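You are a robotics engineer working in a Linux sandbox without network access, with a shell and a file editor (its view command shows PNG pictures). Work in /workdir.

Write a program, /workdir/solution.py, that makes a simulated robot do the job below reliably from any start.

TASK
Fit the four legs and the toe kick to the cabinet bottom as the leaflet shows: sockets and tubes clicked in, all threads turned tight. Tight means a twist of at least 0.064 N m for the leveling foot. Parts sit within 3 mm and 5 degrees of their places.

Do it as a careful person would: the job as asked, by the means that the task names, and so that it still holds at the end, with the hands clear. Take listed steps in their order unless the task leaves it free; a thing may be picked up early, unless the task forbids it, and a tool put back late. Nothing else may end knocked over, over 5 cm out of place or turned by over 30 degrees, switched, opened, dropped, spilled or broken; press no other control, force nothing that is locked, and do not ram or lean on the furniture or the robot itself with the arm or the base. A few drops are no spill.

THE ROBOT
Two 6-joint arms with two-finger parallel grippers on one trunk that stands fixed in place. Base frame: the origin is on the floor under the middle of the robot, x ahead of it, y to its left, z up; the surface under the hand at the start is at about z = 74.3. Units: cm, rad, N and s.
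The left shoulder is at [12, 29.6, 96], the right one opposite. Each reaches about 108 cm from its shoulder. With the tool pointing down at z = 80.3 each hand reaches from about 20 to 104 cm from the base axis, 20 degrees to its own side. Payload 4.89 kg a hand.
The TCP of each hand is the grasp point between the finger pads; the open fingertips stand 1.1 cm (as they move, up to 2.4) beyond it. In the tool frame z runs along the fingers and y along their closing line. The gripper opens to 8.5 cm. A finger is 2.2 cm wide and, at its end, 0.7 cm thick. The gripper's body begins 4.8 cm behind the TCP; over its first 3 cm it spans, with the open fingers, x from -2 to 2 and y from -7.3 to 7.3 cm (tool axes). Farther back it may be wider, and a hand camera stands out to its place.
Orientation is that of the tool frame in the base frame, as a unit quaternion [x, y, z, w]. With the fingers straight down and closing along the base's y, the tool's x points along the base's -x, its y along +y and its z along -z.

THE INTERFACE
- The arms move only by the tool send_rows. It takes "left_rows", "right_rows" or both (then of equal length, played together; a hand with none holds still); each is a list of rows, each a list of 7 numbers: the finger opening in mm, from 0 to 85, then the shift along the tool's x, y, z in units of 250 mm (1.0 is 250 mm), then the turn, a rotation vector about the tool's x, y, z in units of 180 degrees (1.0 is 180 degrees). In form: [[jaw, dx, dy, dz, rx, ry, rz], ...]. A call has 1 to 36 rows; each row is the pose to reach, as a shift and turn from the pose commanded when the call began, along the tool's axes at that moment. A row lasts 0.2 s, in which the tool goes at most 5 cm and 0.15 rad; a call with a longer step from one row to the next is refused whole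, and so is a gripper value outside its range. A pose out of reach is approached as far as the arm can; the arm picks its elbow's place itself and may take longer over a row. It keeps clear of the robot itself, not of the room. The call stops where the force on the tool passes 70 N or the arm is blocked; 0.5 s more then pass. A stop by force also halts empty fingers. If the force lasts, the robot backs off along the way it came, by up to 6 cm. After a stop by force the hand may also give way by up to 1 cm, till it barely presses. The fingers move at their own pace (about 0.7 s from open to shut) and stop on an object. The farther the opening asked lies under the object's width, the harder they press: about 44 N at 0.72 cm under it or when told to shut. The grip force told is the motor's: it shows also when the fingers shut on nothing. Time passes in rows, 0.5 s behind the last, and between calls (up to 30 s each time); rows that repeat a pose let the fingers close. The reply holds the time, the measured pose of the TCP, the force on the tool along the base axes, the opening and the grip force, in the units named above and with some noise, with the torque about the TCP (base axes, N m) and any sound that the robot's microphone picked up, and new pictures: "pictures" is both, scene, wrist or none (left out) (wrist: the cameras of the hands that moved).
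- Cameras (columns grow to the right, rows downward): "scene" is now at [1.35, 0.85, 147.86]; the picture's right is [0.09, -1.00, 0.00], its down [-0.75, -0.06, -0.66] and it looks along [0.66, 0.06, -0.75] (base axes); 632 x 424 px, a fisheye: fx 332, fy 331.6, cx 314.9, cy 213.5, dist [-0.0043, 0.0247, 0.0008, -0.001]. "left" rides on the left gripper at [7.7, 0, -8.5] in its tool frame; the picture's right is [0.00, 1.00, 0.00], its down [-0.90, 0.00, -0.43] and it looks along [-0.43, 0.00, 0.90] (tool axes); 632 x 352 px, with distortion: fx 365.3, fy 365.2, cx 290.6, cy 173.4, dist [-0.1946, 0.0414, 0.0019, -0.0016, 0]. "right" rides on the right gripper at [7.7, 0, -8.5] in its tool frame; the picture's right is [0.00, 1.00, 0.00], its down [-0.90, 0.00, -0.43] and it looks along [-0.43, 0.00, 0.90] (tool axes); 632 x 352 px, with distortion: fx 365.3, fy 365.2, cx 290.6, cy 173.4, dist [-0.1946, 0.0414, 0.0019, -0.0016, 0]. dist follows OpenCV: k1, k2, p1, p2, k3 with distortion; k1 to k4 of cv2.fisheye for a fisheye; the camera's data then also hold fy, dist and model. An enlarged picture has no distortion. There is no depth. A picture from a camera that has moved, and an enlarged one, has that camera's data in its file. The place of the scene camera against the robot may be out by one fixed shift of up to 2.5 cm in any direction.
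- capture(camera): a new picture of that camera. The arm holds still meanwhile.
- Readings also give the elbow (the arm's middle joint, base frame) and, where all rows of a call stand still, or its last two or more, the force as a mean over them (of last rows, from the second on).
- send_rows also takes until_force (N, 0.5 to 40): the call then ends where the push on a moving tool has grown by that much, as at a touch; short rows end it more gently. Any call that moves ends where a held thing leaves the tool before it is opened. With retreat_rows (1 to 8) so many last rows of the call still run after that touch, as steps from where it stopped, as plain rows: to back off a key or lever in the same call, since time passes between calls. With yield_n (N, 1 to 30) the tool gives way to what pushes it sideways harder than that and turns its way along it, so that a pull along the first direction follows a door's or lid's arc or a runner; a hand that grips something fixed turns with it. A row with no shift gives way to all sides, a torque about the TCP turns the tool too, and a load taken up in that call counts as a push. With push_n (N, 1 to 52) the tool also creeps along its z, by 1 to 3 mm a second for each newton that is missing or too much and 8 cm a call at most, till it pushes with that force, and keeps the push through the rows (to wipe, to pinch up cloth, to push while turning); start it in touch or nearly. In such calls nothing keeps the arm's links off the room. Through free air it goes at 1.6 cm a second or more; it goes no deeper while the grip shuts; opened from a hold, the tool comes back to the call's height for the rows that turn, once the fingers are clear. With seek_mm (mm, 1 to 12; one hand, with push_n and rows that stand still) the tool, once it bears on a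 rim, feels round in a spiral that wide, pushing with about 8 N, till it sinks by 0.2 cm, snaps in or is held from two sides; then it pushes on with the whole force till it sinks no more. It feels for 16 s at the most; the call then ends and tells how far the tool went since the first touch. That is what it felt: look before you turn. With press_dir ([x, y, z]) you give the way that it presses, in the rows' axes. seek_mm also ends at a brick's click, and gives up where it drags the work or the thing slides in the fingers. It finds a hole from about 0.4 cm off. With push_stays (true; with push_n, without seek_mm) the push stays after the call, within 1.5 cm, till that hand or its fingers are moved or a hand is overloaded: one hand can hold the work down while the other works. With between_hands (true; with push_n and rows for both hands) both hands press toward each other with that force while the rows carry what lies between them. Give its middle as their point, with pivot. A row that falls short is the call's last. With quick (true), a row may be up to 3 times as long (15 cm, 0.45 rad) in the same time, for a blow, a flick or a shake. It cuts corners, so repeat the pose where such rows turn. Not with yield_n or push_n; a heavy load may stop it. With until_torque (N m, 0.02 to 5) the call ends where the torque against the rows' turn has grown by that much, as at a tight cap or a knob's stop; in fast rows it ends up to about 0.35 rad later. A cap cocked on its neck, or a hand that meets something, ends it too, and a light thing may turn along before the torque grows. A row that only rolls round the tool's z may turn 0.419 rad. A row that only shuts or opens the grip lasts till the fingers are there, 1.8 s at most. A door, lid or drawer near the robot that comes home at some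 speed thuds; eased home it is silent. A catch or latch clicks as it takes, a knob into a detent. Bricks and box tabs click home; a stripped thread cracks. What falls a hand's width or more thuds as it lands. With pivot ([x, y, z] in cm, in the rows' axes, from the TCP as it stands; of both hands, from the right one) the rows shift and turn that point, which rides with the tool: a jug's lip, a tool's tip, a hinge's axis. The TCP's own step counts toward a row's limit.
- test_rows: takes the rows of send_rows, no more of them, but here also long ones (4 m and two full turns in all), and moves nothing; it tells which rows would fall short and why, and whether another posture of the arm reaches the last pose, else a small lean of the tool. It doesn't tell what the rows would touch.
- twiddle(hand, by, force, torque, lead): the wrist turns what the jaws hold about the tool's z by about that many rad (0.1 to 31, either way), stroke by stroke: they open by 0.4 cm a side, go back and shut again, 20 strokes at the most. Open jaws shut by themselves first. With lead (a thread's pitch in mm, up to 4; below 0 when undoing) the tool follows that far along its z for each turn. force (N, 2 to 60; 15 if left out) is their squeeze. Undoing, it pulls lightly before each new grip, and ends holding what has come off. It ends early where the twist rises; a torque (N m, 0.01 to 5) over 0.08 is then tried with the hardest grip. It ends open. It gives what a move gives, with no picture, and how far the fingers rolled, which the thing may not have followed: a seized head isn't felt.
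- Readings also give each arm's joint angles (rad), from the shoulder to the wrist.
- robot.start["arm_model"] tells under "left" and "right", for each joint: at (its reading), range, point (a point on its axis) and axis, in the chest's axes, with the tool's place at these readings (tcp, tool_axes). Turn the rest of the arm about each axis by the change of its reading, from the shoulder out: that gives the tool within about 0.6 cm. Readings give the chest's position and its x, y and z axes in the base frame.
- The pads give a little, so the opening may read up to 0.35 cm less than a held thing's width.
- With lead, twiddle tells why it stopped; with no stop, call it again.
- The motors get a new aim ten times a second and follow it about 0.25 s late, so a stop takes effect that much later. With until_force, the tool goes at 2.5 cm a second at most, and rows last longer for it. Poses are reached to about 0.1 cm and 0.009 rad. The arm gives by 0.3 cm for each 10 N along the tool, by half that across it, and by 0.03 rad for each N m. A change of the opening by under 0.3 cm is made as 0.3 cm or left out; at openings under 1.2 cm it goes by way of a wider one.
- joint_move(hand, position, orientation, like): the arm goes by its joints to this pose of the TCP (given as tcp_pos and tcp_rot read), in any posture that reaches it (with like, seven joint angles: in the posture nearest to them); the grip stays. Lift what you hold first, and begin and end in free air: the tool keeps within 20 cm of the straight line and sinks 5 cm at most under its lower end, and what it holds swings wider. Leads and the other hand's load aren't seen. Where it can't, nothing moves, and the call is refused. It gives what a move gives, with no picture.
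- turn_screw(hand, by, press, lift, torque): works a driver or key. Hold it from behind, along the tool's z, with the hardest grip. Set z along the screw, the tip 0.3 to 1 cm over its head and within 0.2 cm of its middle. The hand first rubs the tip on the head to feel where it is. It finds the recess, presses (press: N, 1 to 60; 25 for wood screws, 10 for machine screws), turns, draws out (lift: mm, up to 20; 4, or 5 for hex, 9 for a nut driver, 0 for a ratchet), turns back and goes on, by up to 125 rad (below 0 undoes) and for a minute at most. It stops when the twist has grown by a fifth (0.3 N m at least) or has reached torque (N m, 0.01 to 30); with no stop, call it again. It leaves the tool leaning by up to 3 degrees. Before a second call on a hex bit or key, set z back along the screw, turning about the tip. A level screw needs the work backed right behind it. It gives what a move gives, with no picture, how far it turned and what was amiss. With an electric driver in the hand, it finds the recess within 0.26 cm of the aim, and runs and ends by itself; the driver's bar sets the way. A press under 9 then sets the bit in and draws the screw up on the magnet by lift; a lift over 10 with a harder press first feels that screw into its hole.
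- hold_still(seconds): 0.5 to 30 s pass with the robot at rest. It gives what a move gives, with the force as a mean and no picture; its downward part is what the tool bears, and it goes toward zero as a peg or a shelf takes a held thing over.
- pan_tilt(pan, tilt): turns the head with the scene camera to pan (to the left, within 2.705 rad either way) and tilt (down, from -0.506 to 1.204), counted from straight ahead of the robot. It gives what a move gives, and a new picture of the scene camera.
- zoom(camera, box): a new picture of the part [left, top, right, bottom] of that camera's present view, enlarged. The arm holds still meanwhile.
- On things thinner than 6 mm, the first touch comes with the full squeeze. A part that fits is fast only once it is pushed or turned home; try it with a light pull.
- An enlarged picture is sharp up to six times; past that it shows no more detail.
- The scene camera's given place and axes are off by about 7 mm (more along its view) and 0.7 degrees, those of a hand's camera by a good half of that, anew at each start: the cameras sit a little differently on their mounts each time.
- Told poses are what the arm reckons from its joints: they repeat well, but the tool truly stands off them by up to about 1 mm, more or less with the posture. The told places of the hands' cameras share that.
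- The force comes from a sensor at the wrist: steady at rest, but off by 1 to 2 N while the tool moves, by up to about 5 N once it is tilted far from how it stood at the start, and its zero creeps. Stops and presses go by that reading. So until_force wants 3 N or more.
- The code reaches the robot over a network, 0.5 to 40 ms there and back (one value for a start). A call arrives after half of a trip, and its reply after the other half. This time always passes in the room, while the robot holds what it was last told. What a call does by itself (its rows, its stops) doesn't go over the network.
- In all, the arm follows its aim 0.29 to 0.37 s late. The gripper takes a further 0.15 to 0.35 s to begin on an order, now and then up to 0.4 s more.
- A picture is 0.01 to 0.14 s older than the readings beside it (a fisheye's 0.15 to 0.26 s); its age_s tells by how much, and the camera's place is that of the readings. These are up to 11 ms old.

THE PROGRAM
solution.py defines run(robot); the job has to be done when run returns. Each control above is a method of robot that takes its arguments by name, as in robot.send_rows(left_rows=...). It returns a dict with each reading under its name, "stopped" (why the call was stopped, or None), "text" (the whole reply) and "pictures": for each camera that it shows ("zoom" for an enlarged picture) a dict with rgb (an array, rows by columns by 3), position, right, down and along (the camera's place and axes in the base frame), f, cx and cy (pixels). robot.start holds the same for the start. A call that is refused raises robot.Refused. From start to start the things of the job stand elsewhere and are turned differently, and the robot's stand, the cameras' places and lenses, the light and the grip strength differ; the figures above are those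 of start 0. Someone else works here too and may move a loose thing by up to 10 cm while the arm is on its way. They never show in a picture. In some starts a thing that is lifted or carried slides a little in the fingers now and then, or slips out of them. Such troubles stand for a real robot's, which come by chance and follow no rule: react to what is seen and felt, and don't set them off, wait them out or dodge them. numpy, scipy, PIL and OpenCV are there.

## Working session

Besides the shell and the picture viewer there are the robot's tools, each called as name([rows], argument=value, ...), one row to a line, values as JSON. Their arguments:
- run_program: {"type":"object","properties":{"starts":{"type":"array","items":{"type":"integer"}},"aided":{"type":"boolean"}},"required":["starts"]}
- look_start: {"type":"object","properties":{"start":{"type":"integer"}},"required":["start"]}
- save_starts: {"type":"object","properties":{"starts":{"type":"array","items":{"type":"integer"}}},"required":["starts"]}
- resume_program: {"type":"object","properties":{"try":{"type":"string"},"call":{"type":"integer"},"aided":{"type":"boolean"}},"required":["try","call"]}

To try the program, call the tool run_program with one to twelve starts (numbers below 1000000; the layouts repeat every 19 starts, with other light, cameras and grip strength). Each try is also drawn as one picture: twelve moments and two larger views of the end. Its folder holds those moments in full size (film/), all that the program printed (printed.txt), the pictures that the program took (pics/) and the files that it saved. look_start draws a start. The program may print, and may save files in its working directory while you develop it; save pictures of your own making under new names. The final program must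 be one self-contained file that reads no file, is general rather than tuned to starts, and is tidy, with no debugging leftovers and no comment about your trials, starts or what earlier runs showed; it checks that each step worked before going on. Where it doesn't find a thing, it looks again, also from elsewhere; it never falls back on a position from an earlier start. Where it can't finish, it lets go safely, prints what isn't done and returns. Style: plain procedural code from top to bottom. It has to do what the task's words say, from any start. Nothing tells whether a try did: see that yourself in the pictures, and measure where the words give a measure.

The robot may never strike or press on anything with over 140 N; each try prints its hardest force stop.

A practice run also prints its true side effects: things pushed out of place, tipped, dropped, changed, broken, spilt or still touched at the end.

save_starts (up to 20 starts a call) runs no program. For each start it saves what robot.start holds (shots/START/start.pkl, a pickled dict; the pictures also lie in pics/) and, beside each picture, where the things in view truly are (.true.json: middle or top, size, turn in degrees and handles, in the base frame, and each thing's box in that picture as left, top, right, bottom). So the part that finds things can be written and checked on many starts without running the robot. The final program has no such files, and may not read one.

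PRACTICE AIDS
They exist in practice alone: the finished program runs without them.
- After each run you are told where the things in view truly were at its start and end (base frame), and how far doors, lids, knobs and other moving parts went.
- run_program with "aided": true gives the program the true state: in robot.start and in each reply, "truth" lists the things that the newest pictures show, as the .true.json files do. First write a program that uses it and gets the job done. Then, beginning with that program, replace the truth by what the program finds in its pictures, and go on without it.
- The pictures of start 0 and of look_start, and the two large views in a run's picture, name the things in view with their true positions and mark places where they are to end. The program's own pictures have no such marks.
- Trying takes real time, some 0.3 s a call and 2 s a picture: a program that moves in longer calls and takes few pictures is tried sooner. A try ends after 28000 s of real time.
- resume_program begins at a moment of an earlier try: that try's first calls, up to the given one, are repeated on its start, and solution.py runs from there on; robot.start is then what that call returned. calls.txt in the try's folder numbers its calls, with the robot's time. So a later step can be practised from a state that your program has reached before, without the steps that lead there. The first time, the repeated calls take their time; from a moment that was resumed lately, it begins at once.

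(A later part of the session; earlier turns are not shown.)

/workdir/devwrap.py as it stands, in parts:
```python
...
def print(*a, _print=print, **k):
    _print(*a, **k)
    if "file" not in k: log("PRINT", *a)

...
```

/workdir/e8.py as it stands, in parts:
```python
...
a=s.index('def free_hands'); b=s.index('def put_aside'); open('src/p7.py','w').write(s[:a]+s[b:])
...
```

run_program(starts=[200,201,202,203,204,205,206,207,208,209,210,211])

```text
start 200: the program ran to its end; ended at 1471 s after 493 calls; force stops 0; side effects: none; picture: runs/036_start200/film.png
truly, at the start (base frame, cm): toe kick clip middle [78.8, -48.2, 75.2], turned 89.0 degrees; toe kick board middle [91.4, -36.5, 79.5], turned -90.0 degrees; leg socket middle [72.0, 21.9, 75.8], turned 11.0 degrees; leg tube middle [79.8, 23.5, 75.7], turned 77.0 degrees; leveling foot middle [69.8, -42.8, 75.7], turned 88.0 degrees; leg socket middle [75.3, 39.8, 75.8], turned 172.0 degrees; leg tube middle [84.2, 39.9, 75.7], turned -72.0 degrees; leveling foot middle [103.6, -28.4, 75.7], turned 159.0 degrees; leg socket middle [63.5, 8.2, 75.8], turned 88.0 degrees; leg tube middle [81.1, 14.2, 75.7], turned -13.0 degrees; leveling foot middle [85.2, -25.1, 75.7], turned 19.0 degrees; leg socket middle [93.6, 17.4, 75.8], turned -55.0 degrees; leg tube middle [100.7, 21.4, 75.7], turned 70.0 degrees; leveling foot middle [72.7, -56.2, 75.7], turned 54.0 degrees; cabinet bottom panel middle [81.5, -4.0, 75.2], turned -90.0 degrees
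truly, at the end (base frame, cm): toe kick clip middle [75.0, -13.8, 79.9], turned -91.0 degrees; toe kick board middle [71.8, -4.0, 81.1], turned -91.0 degrees; leg socket middle [90.4, 5.7, 77.0], turned 0.0 degrees; leg tube middle [90.3, -13.9, 81.2], turned 150.0 degrees; leveling foot middle [75.9, -13.8, 85.3], turned -50.0 degrees; leg socket middle [75.9, -13.8, 77.0], turned 90.0 degrees; leg tube middle [76.0, 5.8, 81.2], turned -169.0 degrees; leveling foot middle [76.0, 5.8, 85.3], turned -87.0 degrees; leg socket middle [90.3, -13.9, 77.0], turned 89.0 degrees; leg tube middle [90.4, 5.7, 81.2], turned -163.0 degrees; leveling foot middle [90.4, 5.7, 85.3], turned -123.0 degrees; leg socket middle [76.0, 5.8, 77.0], turned -90.0 degrees; leg tube middle [75.9, -13.8, 81.2], turned 134.0 degrees; leveling foot middle [90.3, -13.9, 85.3], turned -79.0 degrees
The legs and the toe kick are fitted.

start 201: the program ran to its end; ended at 1255 s after 436 calls; force stops 0; side effects: none; picture: runs/036_start201/film.png
truly, at the start (base frame, cm): toe kick clip middle [65.7, -28.3, 75.2], turned -80.0 degrees; toe kick board middle [76.4, -21.5, 79.5], turned -90.0 degrees; leg socket middle [79.4, 35.8, 75.8], turned 85.0 degrees; leg tube middle [56.6, 34.2, 75.7], turned 115.0 degrees; leveling foot middle [55.6, -30.1, 75.7], turned -112.0 degrees; leg socket middle [56.7, 44.9, 75.8], turned 132.0 degrees; leg tube middle [85.2, 13.8, 75.7], turned -123.0 degrees; leveling foot middle [70.2, -11.4, 75.7], turned 179.0 degrees; leg socket middle [63.4, 57.3, 75.8], turned -165.0 degrees; leg tube middle [86.1, 51.4, 75.7], turned 29.0 degrees; leveling foot middle [69.2, -38.3, 75.7], turned 162.0 degrees; leg socket middle [78.7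, 60.8, 75.8], turned 92.0 degrees; leg tube middle [72.6, 48.9, 75.7], turned 86.0 degrees; leveling foot middle [58.0, -40.9, 75.7], turned 34.0 degrees; cabinet bottom panel middle [66.5, 11.0, 75.2], turned -90.0 degrees
truly, at the end (base frame, cm): toe kick clip middle [60.4, 20.8, 79.9], turned -91.0 degrees; toe kick clip middle [60.5, 1.2, 79.9], turned -90.0 degrees; toe kick board middle [57.2, 11.1, 81.1], turned -89.0 degrees; leg socket middle [75.7, 20.8, 77.0], turned 90.0 degrees; leg tube middle [61.3, 1.2, 81.2], turned 157.0 degrees; leveling foot middle [75.7, 20.8, 85.3], turned 118.0 degrees; leg socket middle [75.7, 1.2, 77.0], turned 90.0 degrees; leg tube middle [75.7, 1.2, 81.2], turned 114.0 degrees; leveling foot middle [61.3, 20.8, 85.3], turned 36.0 degrees; leg socket middle [61.3, 1.2, 77.0], turned -180.0 degrees; leg tube middle [75.7, 20.8, 81.2], turned 166.0 degrees; leveling foot middle [75.7, 1.2, 85.3], turned 22.0 degrees; leg socket middle [61.3, 20.8, 77.0], turned 91.0 degrees; leg tube middle [61.3, 20.8, 81.2], turned 92.0 degrees; leveling foot middle [61.3, 1.2, 85.3], turned -98.0 degrees
Trouble: the socket slipped from the grip
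Trouble: the fingers missed the socket
Trouble: the tube slipped from the grip
The legs and the toe kick are fitted.

start 202: the program ran to its end; ended at 1283 s after 438 calls; force stops 0; side effects: none; picture: runs/036_start202/film.png
truly, at the start (base frame, cm): toe kick clip middle [75.6, -41.2, 75.2], turned 96.0 degrees; toe kick board middle [91.4, -31.5, 79.5], turned -90.0 degrees; leg socket middle [79.8, 48.8, 75.8], turned -58.0 degrees; leg tube middle [85.3, 25.5, 75.7], turned -32.0 degrees; leveling foot middle [61.5, -13.3, 75.7], turned -126.0 degrees; leg socket middle [65.9, 29.2, 75.8], turned 21.0 degrees; leg tube middle [75.7, 34.5, 75.7], turned -21.0 degrees; leveling foot middle [64.7, -28.9, 75.7], turned -32.0 degrees; leg socket middle [75.0, 22.8, 75.8], turned 92.0 degrees; leg tube middle [100.9, 16.3, 75.7], turned 112.0 degrees; leveling foot middle [81.9, -21.4, 75.7], turned -84.0 degrees; leg socket middle [98.5, 34.3, 75.8], turned 168.0 degrees; leg tube middle [87.2, 37.7, 75.7], turned 53.0 degrees; leveling foot middle [82.2, -51.8, 75.7], turned 175.0 degrees; cabinet bottom panel middle [81.5, 1.0, 75.2], turned -90.0 degrees
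truly, at the end (base frame, cm): toe kick clip middle [75.4, -9.0, 79.9], turned -91.0 degrees; toe kick clip middle [75.7, 10.6, 79.9], turned -91.0 degrees; toe kick board middle [72.3, 0.8, 81.1], turned -91.0 degrees; leg socket middle [91.0, 10.3, 77.0], turned -91.0 degrees; leg tube middle [91.0, 10.3, 81.2], turned 161.0 degrees; leveling foot middle [91.0, 10.3, 85.3], turned 91.0 degrees; leg socket middle [76.6, 10.6, 77.0], turned -1.0 degrees; leg tube middle [76.3, -9.0, 81.2], turned 148.0 degrees; leveling foot middle [76.3, -9.0, 85.3], turned -177.0 degrees; leg socket middle [90.7, -9.3, 77.0], turned 89.0 degrees; leg tube middle [76.6, 10.6, 81.2], turned -163.0 degrees; leveling foot middle [76.6, 10.6, 85.3], turned 74.0 degrees; leg socket middle [76.3, -9.0, 77.0], turned 179.0 degrees; leg tube middle [90.7, -9.3, 81.2], turned 152.0 degrees; leveling foot middle [90.7, -9.3, 85.3], turned 43.0 degrees
The legs and the toe kick are fitted.

start 203: the program ran to its end; ended at 1254 s after 420 calls; force stops 0; side effects: none; picture: runs/036_start203/film.png
truly, at the start (base frame, cm): toe kick clip middle [51.1, -35.2, 75.2], turned 176.0 degrees; toe kick clip middle [77.8, -9.1, 75.2], turned -157.0 degrees; toe kick board middle [71.4, -16.5, 79.5], turned -90.0 degrees; leg socket middle [52.2, 47.2, 75.8], turned 165.0 degrees; leg tube middle [80.0, 39.7, 75.7], turned 62.0 degrees; leveling foot middle [62.7, -31.6, 75.7], turned 21.0 degrees; leg socket middle [48.5, 37.3, 75.8], turned -93.0 degrees; leg tube middle [46.1, 60.8, 75.7], turned -96.0 degrees; leveling foot middle [65.7, -18.8, 75.7], turned -67.0 degrees; leg socket middle [56.6, 58.7, 75.8], turned 91.0 degrees; leg tube middle [85.7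, 52.9, 75.7], turned -119.0 degrees; leveling foot middle [60.6, -2.5, 75.7], turned -13.0 degrees; leg socket middle [66.4, 69.4, 75.8], turned 100.0 degrees; leg tube middle [71.3, 49.8, 75.7], turned 85.0 degrees; leveling foot middle [49.2, -23.4, 75.7], turned -53.0 degrees; cabinet bottom panel middle [61.5, 16.0, 75.2], turned -90.0 degrees
truly, at the end (base frame, cm): toe kick clip middle [55.0, 6.0, 79.9], turned -90.0 degrees; toe kick clip middle [55.1, 25.6, 79.9], turned -90.0 degrees; toe kick board middle [51.7, 15.8, 81.1], turned -90.0 degrees; leg socket middle [70.4, 6.0, 77.0], turned 90.0 degrees; leg tube middle [70.4, 25.6, 81.2], turned -179.0 degrees; leveling foot middle [56.0, 6.0, 85.3], turned -118.0 degrees; leg socket middle [56.0, 6.0, 77.0], turned -90.0 degrees; leg tube middle [56.0, 6.0, 81.2], turned 146.0 degrees; leveling foot middle [70.4, 6.0, 85.3], turned 131.0 degrees; leg socket middle [70.4, 25.6, 77.0], turned 90.0 degrees; leg tube middle [56.0, 25.6, 81.2], turned -169.0 degrees; leveling foot middle [56.0, 25.6, 85.3], turned 119.0 degrees; leg socket middle [56.0, 25.6, 77.0], turned 90.0 degrees; leg tube middle [70.4, 6.0, 81.2], turned 160.0 degrees; leveling foot middle [70.4, 25.6, 85.3], turned 178.0 degrees
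Trouble: the clip slipped from the grip
The legs and the toe kick are fitted.

start 204: the program ran to its end; ended at 1233 s after 404 calls; force stops 0; side effects: none; picture: runs/036_start204/film.png
truly, at the start (base frame, cm): toe kick clip middle [63.7, -46.5, 75.2], turned -84.0 degrees; toe kick clip middle [50.1, -34.2, 75.2], turned 54.0 degrees; toe kick board middle [76.4, -26.5, 79.5], turned -90.0 degrees; leg socket middle [55.1, 36.9, 75.8], turned -1.0 degrees; leg tube middle [69.6, 33.6, 75.7], turned -73.0 degrees; leveling foot middle [52.1, -13.0, 75.7], turned -13.0 degrees; leg socket middle [70.3, 43.4, 75.8], turned -154.0 degrees; leg tube middle [84.5, 44.9, 75.7], turned -54.0 degrees; leg socket middle [89.3, 37.2, 75.8], turned 82.0 degrees; leg tube middle [74.2, 57.0, 75.7], turned -86.0 degrees; leveling foot middle [68.4, -16.2, 75.7], turned 69.0 degrees; leg socket middle [80.5, 31.6, 75.8], turned 95.0 degrees; leg tube middle [84.2, 51.3, 75.7], turned 2.0 degrees; leveling foot middle [64.3, -29.9, 75.7], turned 159.0 degrees; cabinet bottom panel middle [66.5, 6.0, 75.2], turned -90.0 degrees
truly, at the end (base frame, cm): toe kick clip middle [60.1, -3.8, 79.9], turned -91.0 degrees; toe kick clip middle [60.5, 15.8, 79.9], turned -91.0 degrees; toe kick board middle [57.0, 6.1, 81.1], turned -91.0 degrees; leg socket middle [61.0, -3.8, 77.0], turned -2.0 degrees; leg tube middle [75.4, -4.1, 81.2], turned 149.0 degrees; leveling foot middle [75.8, 15.5, 85.3], turned 129.0 degrees; leg socket middle [61.4, 15.8, 77.0], turned 179.0 degrees; leg tube middle [75.8, 15.5, 81.2], turned 147.0 degrees; leveling foot middle [61.4, 15.8, 85.3], turned 125.0 degrees; leg socket middle [75.8, 15.5, 77.0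], turned 89.0 degrees; leg tube middle [61.4, 15.8, 81.2], turned 162.0 degrees; leveling foot middle [75.4, -4.1, 85.3], turned -97.0 degrees; leg socket middle [75.4, -4.1, 77.0], turned 89.0 degrees; leg tube middle [61.0, -3.8, 81.2], turned 151.0 degrees; leveling foot middle [61.0, -3.8, 85.3], turned 19.0 degrees
The legs and the toe kick are fitted.

start 205: the program ran to its end; ended at 1202 s after 406 calls; force stops 0; side effects: none; picture: runs/036_start205/film.png
truly, at the start (base frame, cm): toe kick clip middle [67.2, -47.1, 75.2], turned -68.0 degrees; toe kick clip middle [49.7, -39.1, 75.2], turned 44.0 degrees; toe kick board middle [76.4, -26.5, 79.5], turned -90.0 degrees; leg socket middle [68.2, 35.4, 75.8], turned 71.0 degrees; leg tube middle [73.6, 46.0, 75.7], turned 58.0 degrees; leveling foot middle [49.3, -18.7, 75.7], turned 80.0 degrees; leg socket middle [48.1, 30.6, 75.8], turned 0.0 degrees; leg tube middle [56.3, 32.1, 75.7], turned -148.0 degrees; leveling foot middle [59.3, -33.9, 75.7], turned -127.0 degrees; leg socket middle [84.5, 57.3, 75.8], turned 132.0 degrees; leg tube middle [73.1, 27.6, 75.7], turned 170.0 degrees; leveling foot middle [70.3, -17.0, 75.7], turned -161.0 degrees; leg socket middle [83.5, 39.2, 75.8], turned 173.0 degrees; leg tube middle [52.5, 45.4, 75.7], turned -142.0 degrees; leveling foot middle [69.4, -26.0, 75.7], turned -23.0 degrees; cabinet bottom panel middle [66.5, 6.0, 75.2], turned -90.0 degrees
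truly, at the end (base frame, cm): toe kick clip middle [60.4, -3.9, 79.9], turned -88.0 degrees; toe kick clip middle [60.4, 15.7, 79.9], turned -89.0 degrees; toe kick board middle [57.1, 5.9, 81.1], turned -90.0 degrees; leg socket middle [75.7, -3.8, 77.0], turned 90.0 degrees; leg tube middle [75.7, -3.8, 81.2], turned 149.0 degrees; leveling foot middle [75.7, 15.8, 85.3], turned -64.0 degrees; leg socket middle [75.7, 15.8, 77.0], turned 0.0 degrees; leg tube middle [61.3, 15.8, 81.2], turned 168.0 degrees; leveling foot middle [61.3, 15.8, 85.3], turned 108.0 degrees; leg socket middle [61.3, 15.8, 77.0], turned 90.0 degrees; leg tube middle [61.3, -3.8, 81.2], turned 151.0 degrees; leveling foot middle [61.3, -3.8, 85.3], turned 43.0 degrees; leg socket middle [61.3, -3.8, 77.0], turned -180.0 degrees; leg tube middle [75.7, 15.8, 81.2], turned 156.0 degrees; leveling foot middle [75.7, -3.8, 85.3], turned -177.0 degrees
The legs and the toe kick are fitted.

start 206: the program ran to its end; ended at 1330 s after 460 calls; force stops 0; side effects: none; picture: runs/036_start206/film.png
truly, at the start (base frame, cm): toe kick clip middle [56.7, -22.6, 75.2], turned 86.0 degrees; toe kick clip middle [72.4, -19.9, 75.2], turned 149.0 degrees; toe kick board middle [81.4, -16.5, 79.5], turned -90.0 degrees; leg socket middle [90.6, 35.5, 75.8], turned 174.0 degrees; leg tube middle [91.9, 15.3, 75.7], turned -86.0 degrees; leveling foot middle [72.4, -6.4, 75.7], turned -42.0 degrees; leg socket middle [86.9, 45.7, 75.8], turned 43.0 degrees; leg tube middle [76.2, 41.9, 75.7], turned 102.0 degrees; leveling foot middle [59.8, -35.7, 75.7], turned 8.0 degrees; leg socket middle [89.5, 63.1, 75.8], turned 135.0 degrees; leg tube middle [57.5, 48.2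, 75.7], turned -128.0 degrees; leveling foot middle [92.3, -10.5, 75.7], turned 86.0 degrees; leg socket middle [61.4, 59.1, 75.8], turned 113.0 degrees; leg tube middle [68.1, 40.0, 75.7], turned -52.0 degrees; leveling foot middle [92.5, 0.8, 75.7], turned 121.0 degrees; cabinet bottom panel middle [71.5, 16.0, 75.2], turned -90.0 degrees
truly, at the end (base frame, cm): toe kick clip middle [65.3, 6.2, 79.9], turned -90.0 degrees; toe kick clip middle [65.3, 25.9, 79.9], turned -90.0 degrees; toe kick board middle [61.9, 16.0, 81.1], turned -90.0 degrees; leg socket middle [80.6, 6.2, 77.0], turned 179.0 degrees; leg tube middle [80.6, 6.2, 81.2], turned 170.0 degrees; leveling foot middle [66.3, 25.8, 85.3], turned 160.0 degrees; leg socket middle [66.3, 25.8, 77.0], turned 0.0 degrees; leg tube middle [80.7, 25.8, 81.2], turned -173.0 degrees; leveling foot middle [80.7, 25.8, 85.3], turned -115.0 degrees; leg socket middle [66.2, 6.2, 77.0], turned 89.0 degrees; leg tube middle [66.2, 6.2, 81.2], turned 161.0 degrees; leveling foot middle [66.2, 6.2, 85.3], turned -78.0 degrees; leg socket middle [80.7, 25.8, 77.0], turned 90.0 degrees; leg tube middle [66.3, 25.8, 81.2], turned 178.0 degrees; leveling foot middle [80.6, 6.2, 85.3], turned -58.0 degrees
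The legs and the toe kick are fitted.

start 207: the program ran to its end; ended at 1181 s after 411 calls; force stops 0; side effects: none; picture: runs/036_start207/film.png
truly, at the start (base frame, cm): toe kick clip middle [72.6, -45.2, 75.2], turned -132.0 degrees; toe kick board middle [81.4, -31.5, 79.5], turned -90.0 degrees; leg socket middle [72.7, 33.6, 75.8], turned -78.0 degrees; leg tube middle [69.6, 47.6, 75.7], turned -92.0 degrees; leveling foot middle [61.0, -34.9, 75.7], turned 77.0 degrees; leg socket middle [57.5, 25.1, 75.8], turned 31.0 degrees; leg tube middle [87.0, 25.2, 75.7], turned 51.0 degrees; leveling foot middle [52.1, -33.0, 75.7], turned 69.0 degrees; leg socket middle [60.4, 43.7, 75.8], turned -79.0 degrees; leg tube middle [77.7, 43.7, 75.7], turned -129.0 degrees; leveling foot middle [60.9, -46.3, 75.7], turned -1.0 degrees; leg socket middle [71.5, 22.7, 75.8], turned -73.0 degrees; leg tube middle [94.4, 37.6, 75.7], turned 54.0 degrees; cabinet bottom panel middle [71.5, 1.0, 75.2], turned -90.0 degrees
truly, at the end (base frame, cm): toe kick clip middle [65.4, -8.7, 79.9], turned -91.0 degrees; toe kick clip middle [65.3, 10.9, 79.9], turned -91.0 degrees; toe kick board middle [62.0, 1.1, 81.1], turned -90.0 degrees; leg socket middle [66.3, 10.9, 77.0], turned -90.0 degrees; leg tube middle [66.3, -8.7, 81.2], turned -169.0 degrees; leveling foot middle [66.3, 10.9, 85.3], turned -13.0 degrees; leg socket middle [80.7, -8.7, 77.0], turned 0.0 degrees; leg tube middle [80.7, -8.7, 81.2], turned 154.0 degrees; leveling foot middle [80.7, 10.9, 85.3], turned -66.0 degrees; leg socket middle [66.3, -8.7, 77.0], turned -89.0 degrees; leg tube middle [66.3, 10.9, 81.2], turned 150.0 degrees; leveling foot middle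 [80.7, -8.7, 85.3], turned -143.0 degrees; leg socket middle [80.7, 10.9, 77.0], turned -89.0 degrees; leg tube middle [80.7, 10.9, 81.2], turned 165.0 degrees; leveling foot middle [66.3, -8.7, 85.3], turned 103.0 degrees
The legs and the toe kick are fitted.

start 208: the program ran to its end; ended at 1232 s after 410 calls; force stops 0; side effects: none; picture: runs/036_start208/film.png
truly, at the start (base frame, cm): toe kick clip middle [50.4, -40.8, 75.2], turned 19.0 degrees; toe kick clip middle [69.7, -32.4, 75.2], turned 12.0 degrees; toe kick board middle [76.4, -21.5, 79.5], turned -90.0 degrees; leg socket middle [67.5, 32.5, 75.8], turned -154.0 degrees; leg tube middle [79.8, 35.1, 75.7], turned -15.0 degrees; leveling foot middle [59.3, -8.1, 75.7], turned 74.0 degrees; leg socket middle [67.6, 45.2, 75.8], turned 3.0 degrees; leg tube middle [47.2, 41.2, 75.7], turned 123.0 degrees; leveling foot middle [54.4, -20.6, 76.7], turned -90.0 degrees; leg socket middle [86.9, 59.0, 75.8], turned 148.0 degrees; leg tube middle [57.6, 41.7, 75.7], turned 135.0 degrees; leveling foot middle [69.7, -24.5, 75.7], turned -11.0 degrees; leg socket middle [56.6, 55.5, 75.8], turned -1.0 degrees; leg tube middle [90.3, 45.4, 75.7], turned 8.0 degrees; leveling foot middle [83.3, -18.6, 75.7], turned 6.0 degrees; cabinet bottom panel middle [66.5, 11.0, 75.2], turned -90.0 degrees
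truly, at the end (base frame, cm): toe kick clip middle [60.4, 1.2, 79.9], turned -89.0 degrees; toe kick clip middle [60.4, 20.8, 79.9], turned -89.0 degrees; toe kick board middle [57.1, 11.0, 81.1], turned -90.0 degrees; leg socket middle [61.3, 20.8, 77.0], turned -180.0 degrees; leg tube middle [61.3, 1.2, 81.2], turned 154.0 degrees; leveling foot middle [75.7, 20.8, 85.3], turned -137.0 degrees; leg socket middle [75.7, 1.2, 77.0], turned 0.0 degrees; leg tube middle [75.7, 1.2, 81.2], turned 163.0 degrees; leveling foot middle [61.3, 1.2, 85.3], turned 119.0 degrees; leg socket middle [61.3, 1.2, 77.0], turned 90.0 degrees; leg tube middle [75.7, 20.8, 81.2], turned 178.0 degrees; leveling foot middle [75.7, 1.2, 85.3], turned -163.0 degrees; leg socket middle [75.7, 20.8, 77.0], turned 0.0 degrees; leg tube middle [61.3, 20.8, 81.2], turned -152.0 degrees; leveling foot middle [61.3, 20.8, 85.3], turned 158.0 degrees
Trouble: the fingers missed the foot
The legs and the toe kick are fitted.

start 209: the program ran to its end; ended at 1245 s after 417 calls; force stops 0; side effects: none; picture: runs/036_start209/film.png
truly, at the start (base frame, cm): toe kick clip middle [56.7, -41.0, 75.2], turned 98.0 degrees; toe kick clip middle [93.8, -28.0, 75.2], turned -83.0 degrees; toe kick board middle [81.4, -31.5, 79.5], turned -90.0 degrees; leg socket middle [53.0, 26.5, 75.8], turned 173.0 degrees; leg tube middle [87.4, 52.4, 75.7], turned 60.0 degrees; leveling foot middle [52.0, -19.3, 75.7], turned -60.0 degrees; leg socket middle [63.6, 42.7, 75.8], turned 107.0 degrees; leg tube middle [62.2, 25.8, 75.7], turned 54.0 degrees; leveling foot middle [68.9, -47.4, 75.7], turned -60.0 degrees; leg socket middle [72.1, 27.9, 75.8], turned -110.0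 degrees; leg tube middle [84.8, 29.0, 75.7], turned 165.0 degrees; leveling foot middle [67.6, -22.4, 76.7], turned -90.0 degrees; leg socket middle [74.6, 42.2, 75.8], turned -69.0 degrees; leg tube middle [89.1, 38.1, 75.7], turned 80.0 degrees; leveling foot middle [72.9, -31.9, 75.7], turned -35.0 degrees; cabinet bottom panel middle [71.5, 1.0, 75.2], turned -90.0 degrees
truly, at the end (base frame, cm): toe kick clip middle [65.5, -8.9, 79.9], turned -90.0 degrees; toe kick clip middle [65.5, 10.7, 79.9], turned -90.0 degrees; toe kick board middle [62.2, 0.9, 81.1], turned -90.0 degrees; leg socket middle [80.7, -8.9, 77.0], turned -180.0 degrees; leg tube middle [66.3, -8.9, 81.2], turned 155.0 degrees; leveling foot middle [80.7, -8.9, 85.3], turned 135.0 degrees; leg socket middle [66.3, -8.9, 77.0], turned 90.0 degrees; leg tube middle [80.7, 10.7, 81.2], turned 164.0 degrees; leveling foot middle [66.3, -8.9, 85.3], turned 166.0 degrees; leg socket middle [66.3, 10.7, 77.0], turned -90.0 degrees; leg tube middle [66.3, 10.7, 81.2], turned -130.0 degrees; leveling foot middle [66.3, 10.7, 85.3], turned 119.0 degrees; leg socket middle [80.7, 10.7, 77.0], turned -90.0 degrees; leg tube middle [80.7, -8.9, 81.2], turned 155.0 degrees; leveling foot middle [80.7, 10.7, 85.3], turned -163.0 degrees
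The legs and the toe kick are fitted.

start 210: the program ran to its end; ended at 1169 s after 402 calls; force stops 0; side effects: none; picture: runs/036_start210/film.png
truly, at the start (base frame, cm): toe kick clip middle [60.3, -34.5, 75.2], turned 168.0 degrees; toe kick clip middle [74.0, -38.9, 75.2], turned -94.0 degrees; toe kick board middle [81.4, -21.5, 79.5], turned -90.0 degrees; leg socket middle [67.0, 34.5, 75.8], turned 85.0 degrees; leg tube middle [51.8, 22.3, 75.7], turned 145.0 degrees; leveling foot middle [52.9, -3.2, 75.7], turned 10.0 degrees; leg socket middle [55.9, 48.2, 75.8], turned 15.0 degrees; leg tube middle [78.7, 44.4, 75.7], turned -78.0 degrees; leveling foot middle [56.2, -25.6, 75.7], turned -8.0 degrees; leg socket middle [64.3, 46.9, 75.8], turned 82.0 degrees; leg tube middle [65.5, 62.5, 75.7], turned -177.0 degrees; leveling foot middle [90.7, -16.3, 75.7], turned 30.0 degrees; leg socket middle [78.4, 57.1, 75.8], turned -162.0 degrees; leg tube middle [93.7, 47.8, 75.7], turned -165.0 degrees; leveling foot middle [75.0, -11.6, 75.7], turned -1.0 degrees; cabinet bottom panel middle [71.5, 11.0, 75.2], turned -90.0 degrees
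truly, at the end (base frame, cm): toe kick clip middle [65.3, 20.8, 79.9], turned -90.0 degrees; toe kick clip middle [65.4, 1.2, 79.9], turned -89.0 degrees; toe kick board middle [62.0, 10.9, 81.1], turned -90.0 degrees; leg socket middle [66.3, 1.2, 77.0], turned 91.0 degrees; leg tube middle [80.7, 20.8, 81.2], turned -143.0 degrees; leveling foot middle [80.7, 1.2, 85.3], turned -147.0 degrees; leg socket middle [66.3, 20.8, 77.0], turned 0.0 degrees; leg tube middle [80.7, 1.2, 81.2], turned 151.0 degrees; leveling foot middle [66.3, 1.2, 85.3], turned -147.0 degrees; leg socket middle [80.7, 20.8, 77.0], turned 90.0 degrees; leg tube middle [66.3, 1.2, 81.2], turned 146.0 degrees; leveling foot middle [66.3, 20.8, 85.3], turned -108.0 degrees; leg socket middle [80.7, 1.2, 77.0], turned -180.0 degrees; leg tube middle [66.3, 20.8, 81.2], turned 158.0 degrees; leveling foot middle [80.7, 20.8, 85.3], turned -153.0 degrees
The legs and the toe kick are fitted.

start 211: the program ran to its end; ended at 1121 s after 394 calls; force stops 0; side effects: none; picture: runs/036_start211/film.png
truly, at the start (base frame, cm): toe kick clip middle [42.3, -31.0, 75.2], turned -142.0 degrees; toe kick clip middle [63.4, -44.8, 75.2], turned 142.0 degrees; toe kick board middle [71.4, -26.5, 79.5], turned -90.0 degrees; leg socket middle [47.9, 28.3, 75.8], turned 9.0 degrees; leg tube middle [45.4, 38.7, 75.7], turned -96.0 degrees; leveling foot middle [45.7, -44.3, 75.7], turned -25.0 degrees; leg socket middle [60.9, 27.9, 75.8], turned 164.0 degrees; leg tube middle [78.8, 34.5, 75.7], turned 0.0 degrees; leveling foot middle [43.0, -20.2, 75.7], turned -98.0 degrees; leg socket middle [69.7, 34.8, 75.8], turned -99.0 degrees; leg tube middle [79.7,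 45.3, 75.7], turned 131.0 degrees; leveling foot middle [80.7, -22.1, 75.7], turned 32.0 degrees; leg socket middle [53.9, 51.4, 75.8], turned -172.0 degrees; leg tube middle [68.8, 47.8, 75.7], turned -171.0 degrees; leveling foot middle [65.7, -26.0, 75.7], turned -165.0 degrees; cabinet bottom panel middle [61.5, 6.0, 75.2], turned -90.0 degrees
truly, at the end (base frame, cm): toe kick clip middle [55.1, -3.7, 79.9], turned -92.0 degrees; toe kick clip middle [55.3, 15.9, 79.9], turned -92.0 degrees; toe kick board middle [51.9, 6.2, 81.1], turned -91.0 degrees; leg socket middle [70.4, -3.8, 77.0], turned -1.0 degrees; leg tube middle [70.4, -3.8, 81.2], turned 154.0 degrees; leveling foot middle [70.4, -3.8, 85.3], turned -157.0 degrees; leg socket middle [70.5, 15.8, 77.0], turned 180.0 degrees; leg tube middle [56.1, 15.9, 81.2], turned -130.0 degrees; leveling foot middle [70.5, 15.8, 85.3], turned 126.0 degrees; leg socket middle [56.1, 15.9, 77.0], turned -90.0 degrees; leg tube middle [70.5, 15.8, 81.2], turned 151.0 degrees; leveling foot middle [56.0, -3.7, 85.3], turned -122.0 degrees; leg socket middle [56.0, -3.7, 77.0], turned 89.0 degrees; leg tube middle [56.0, -3.7, 81.2], turned 155.0 degrees; leveling foot middle [56.1, 15.9, 85.3], turned 66.0 degrees
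The legs and the toe kick are fitted.
```

```bash
cd /workdir && cmp solution.py tmp/final_036.py && cmp solution.py runs/036_start200/solution.py && echo same && python3 - <<'E'
import cv2,glob,numpy as np
fs=sorted(glob.glob('runs/036_start200/pics/*.png'),key=lambda f:int(f.split('/')[-1].split('_')[0]))[-5:]
print(fs)
ims=[cv2.resize((255*(cv2.imread(f)/255.)**0.7).astype(np.uint8),(632,380)) for f in (fs[0],fs[1],fs[3],fs[4])]
cv2.imwrite('tmp/a.png',np.vstack([np.hstack(ims[:2]),np.hstack(ims[2:])]))
ends=[]
for d in sorted(glob.glob('runs/036_*')):
    f=sorted(glob.glob(d+'/pics/*zoom.png'),key=lambda f:int(f.split('/')[-1].split('_')[0]))[-1]
    im=cv2.resize((255*(cv2.imread(f)/255.)**0.7).astype(np.uint8),(330,330)); cv2.putText(im,d[-3:],(5,20),0,0.7,(0,255,255),2); ends.append(im)
cv2.imwrite('tmp/b.png',np.vstack([np.hstack(ends[i:i+4]) for i in (0,4,8)]))
E
```

```text
same
['runs/036_start200/pics/527_right.png', 'runs/036_start200/pics/529_right.png', 'runs/036_start200/pics/531_right.png', 'runs/036_start200/pics/539_zoom.png', 'runs/036_start200/pics/549_zoom.png']
```

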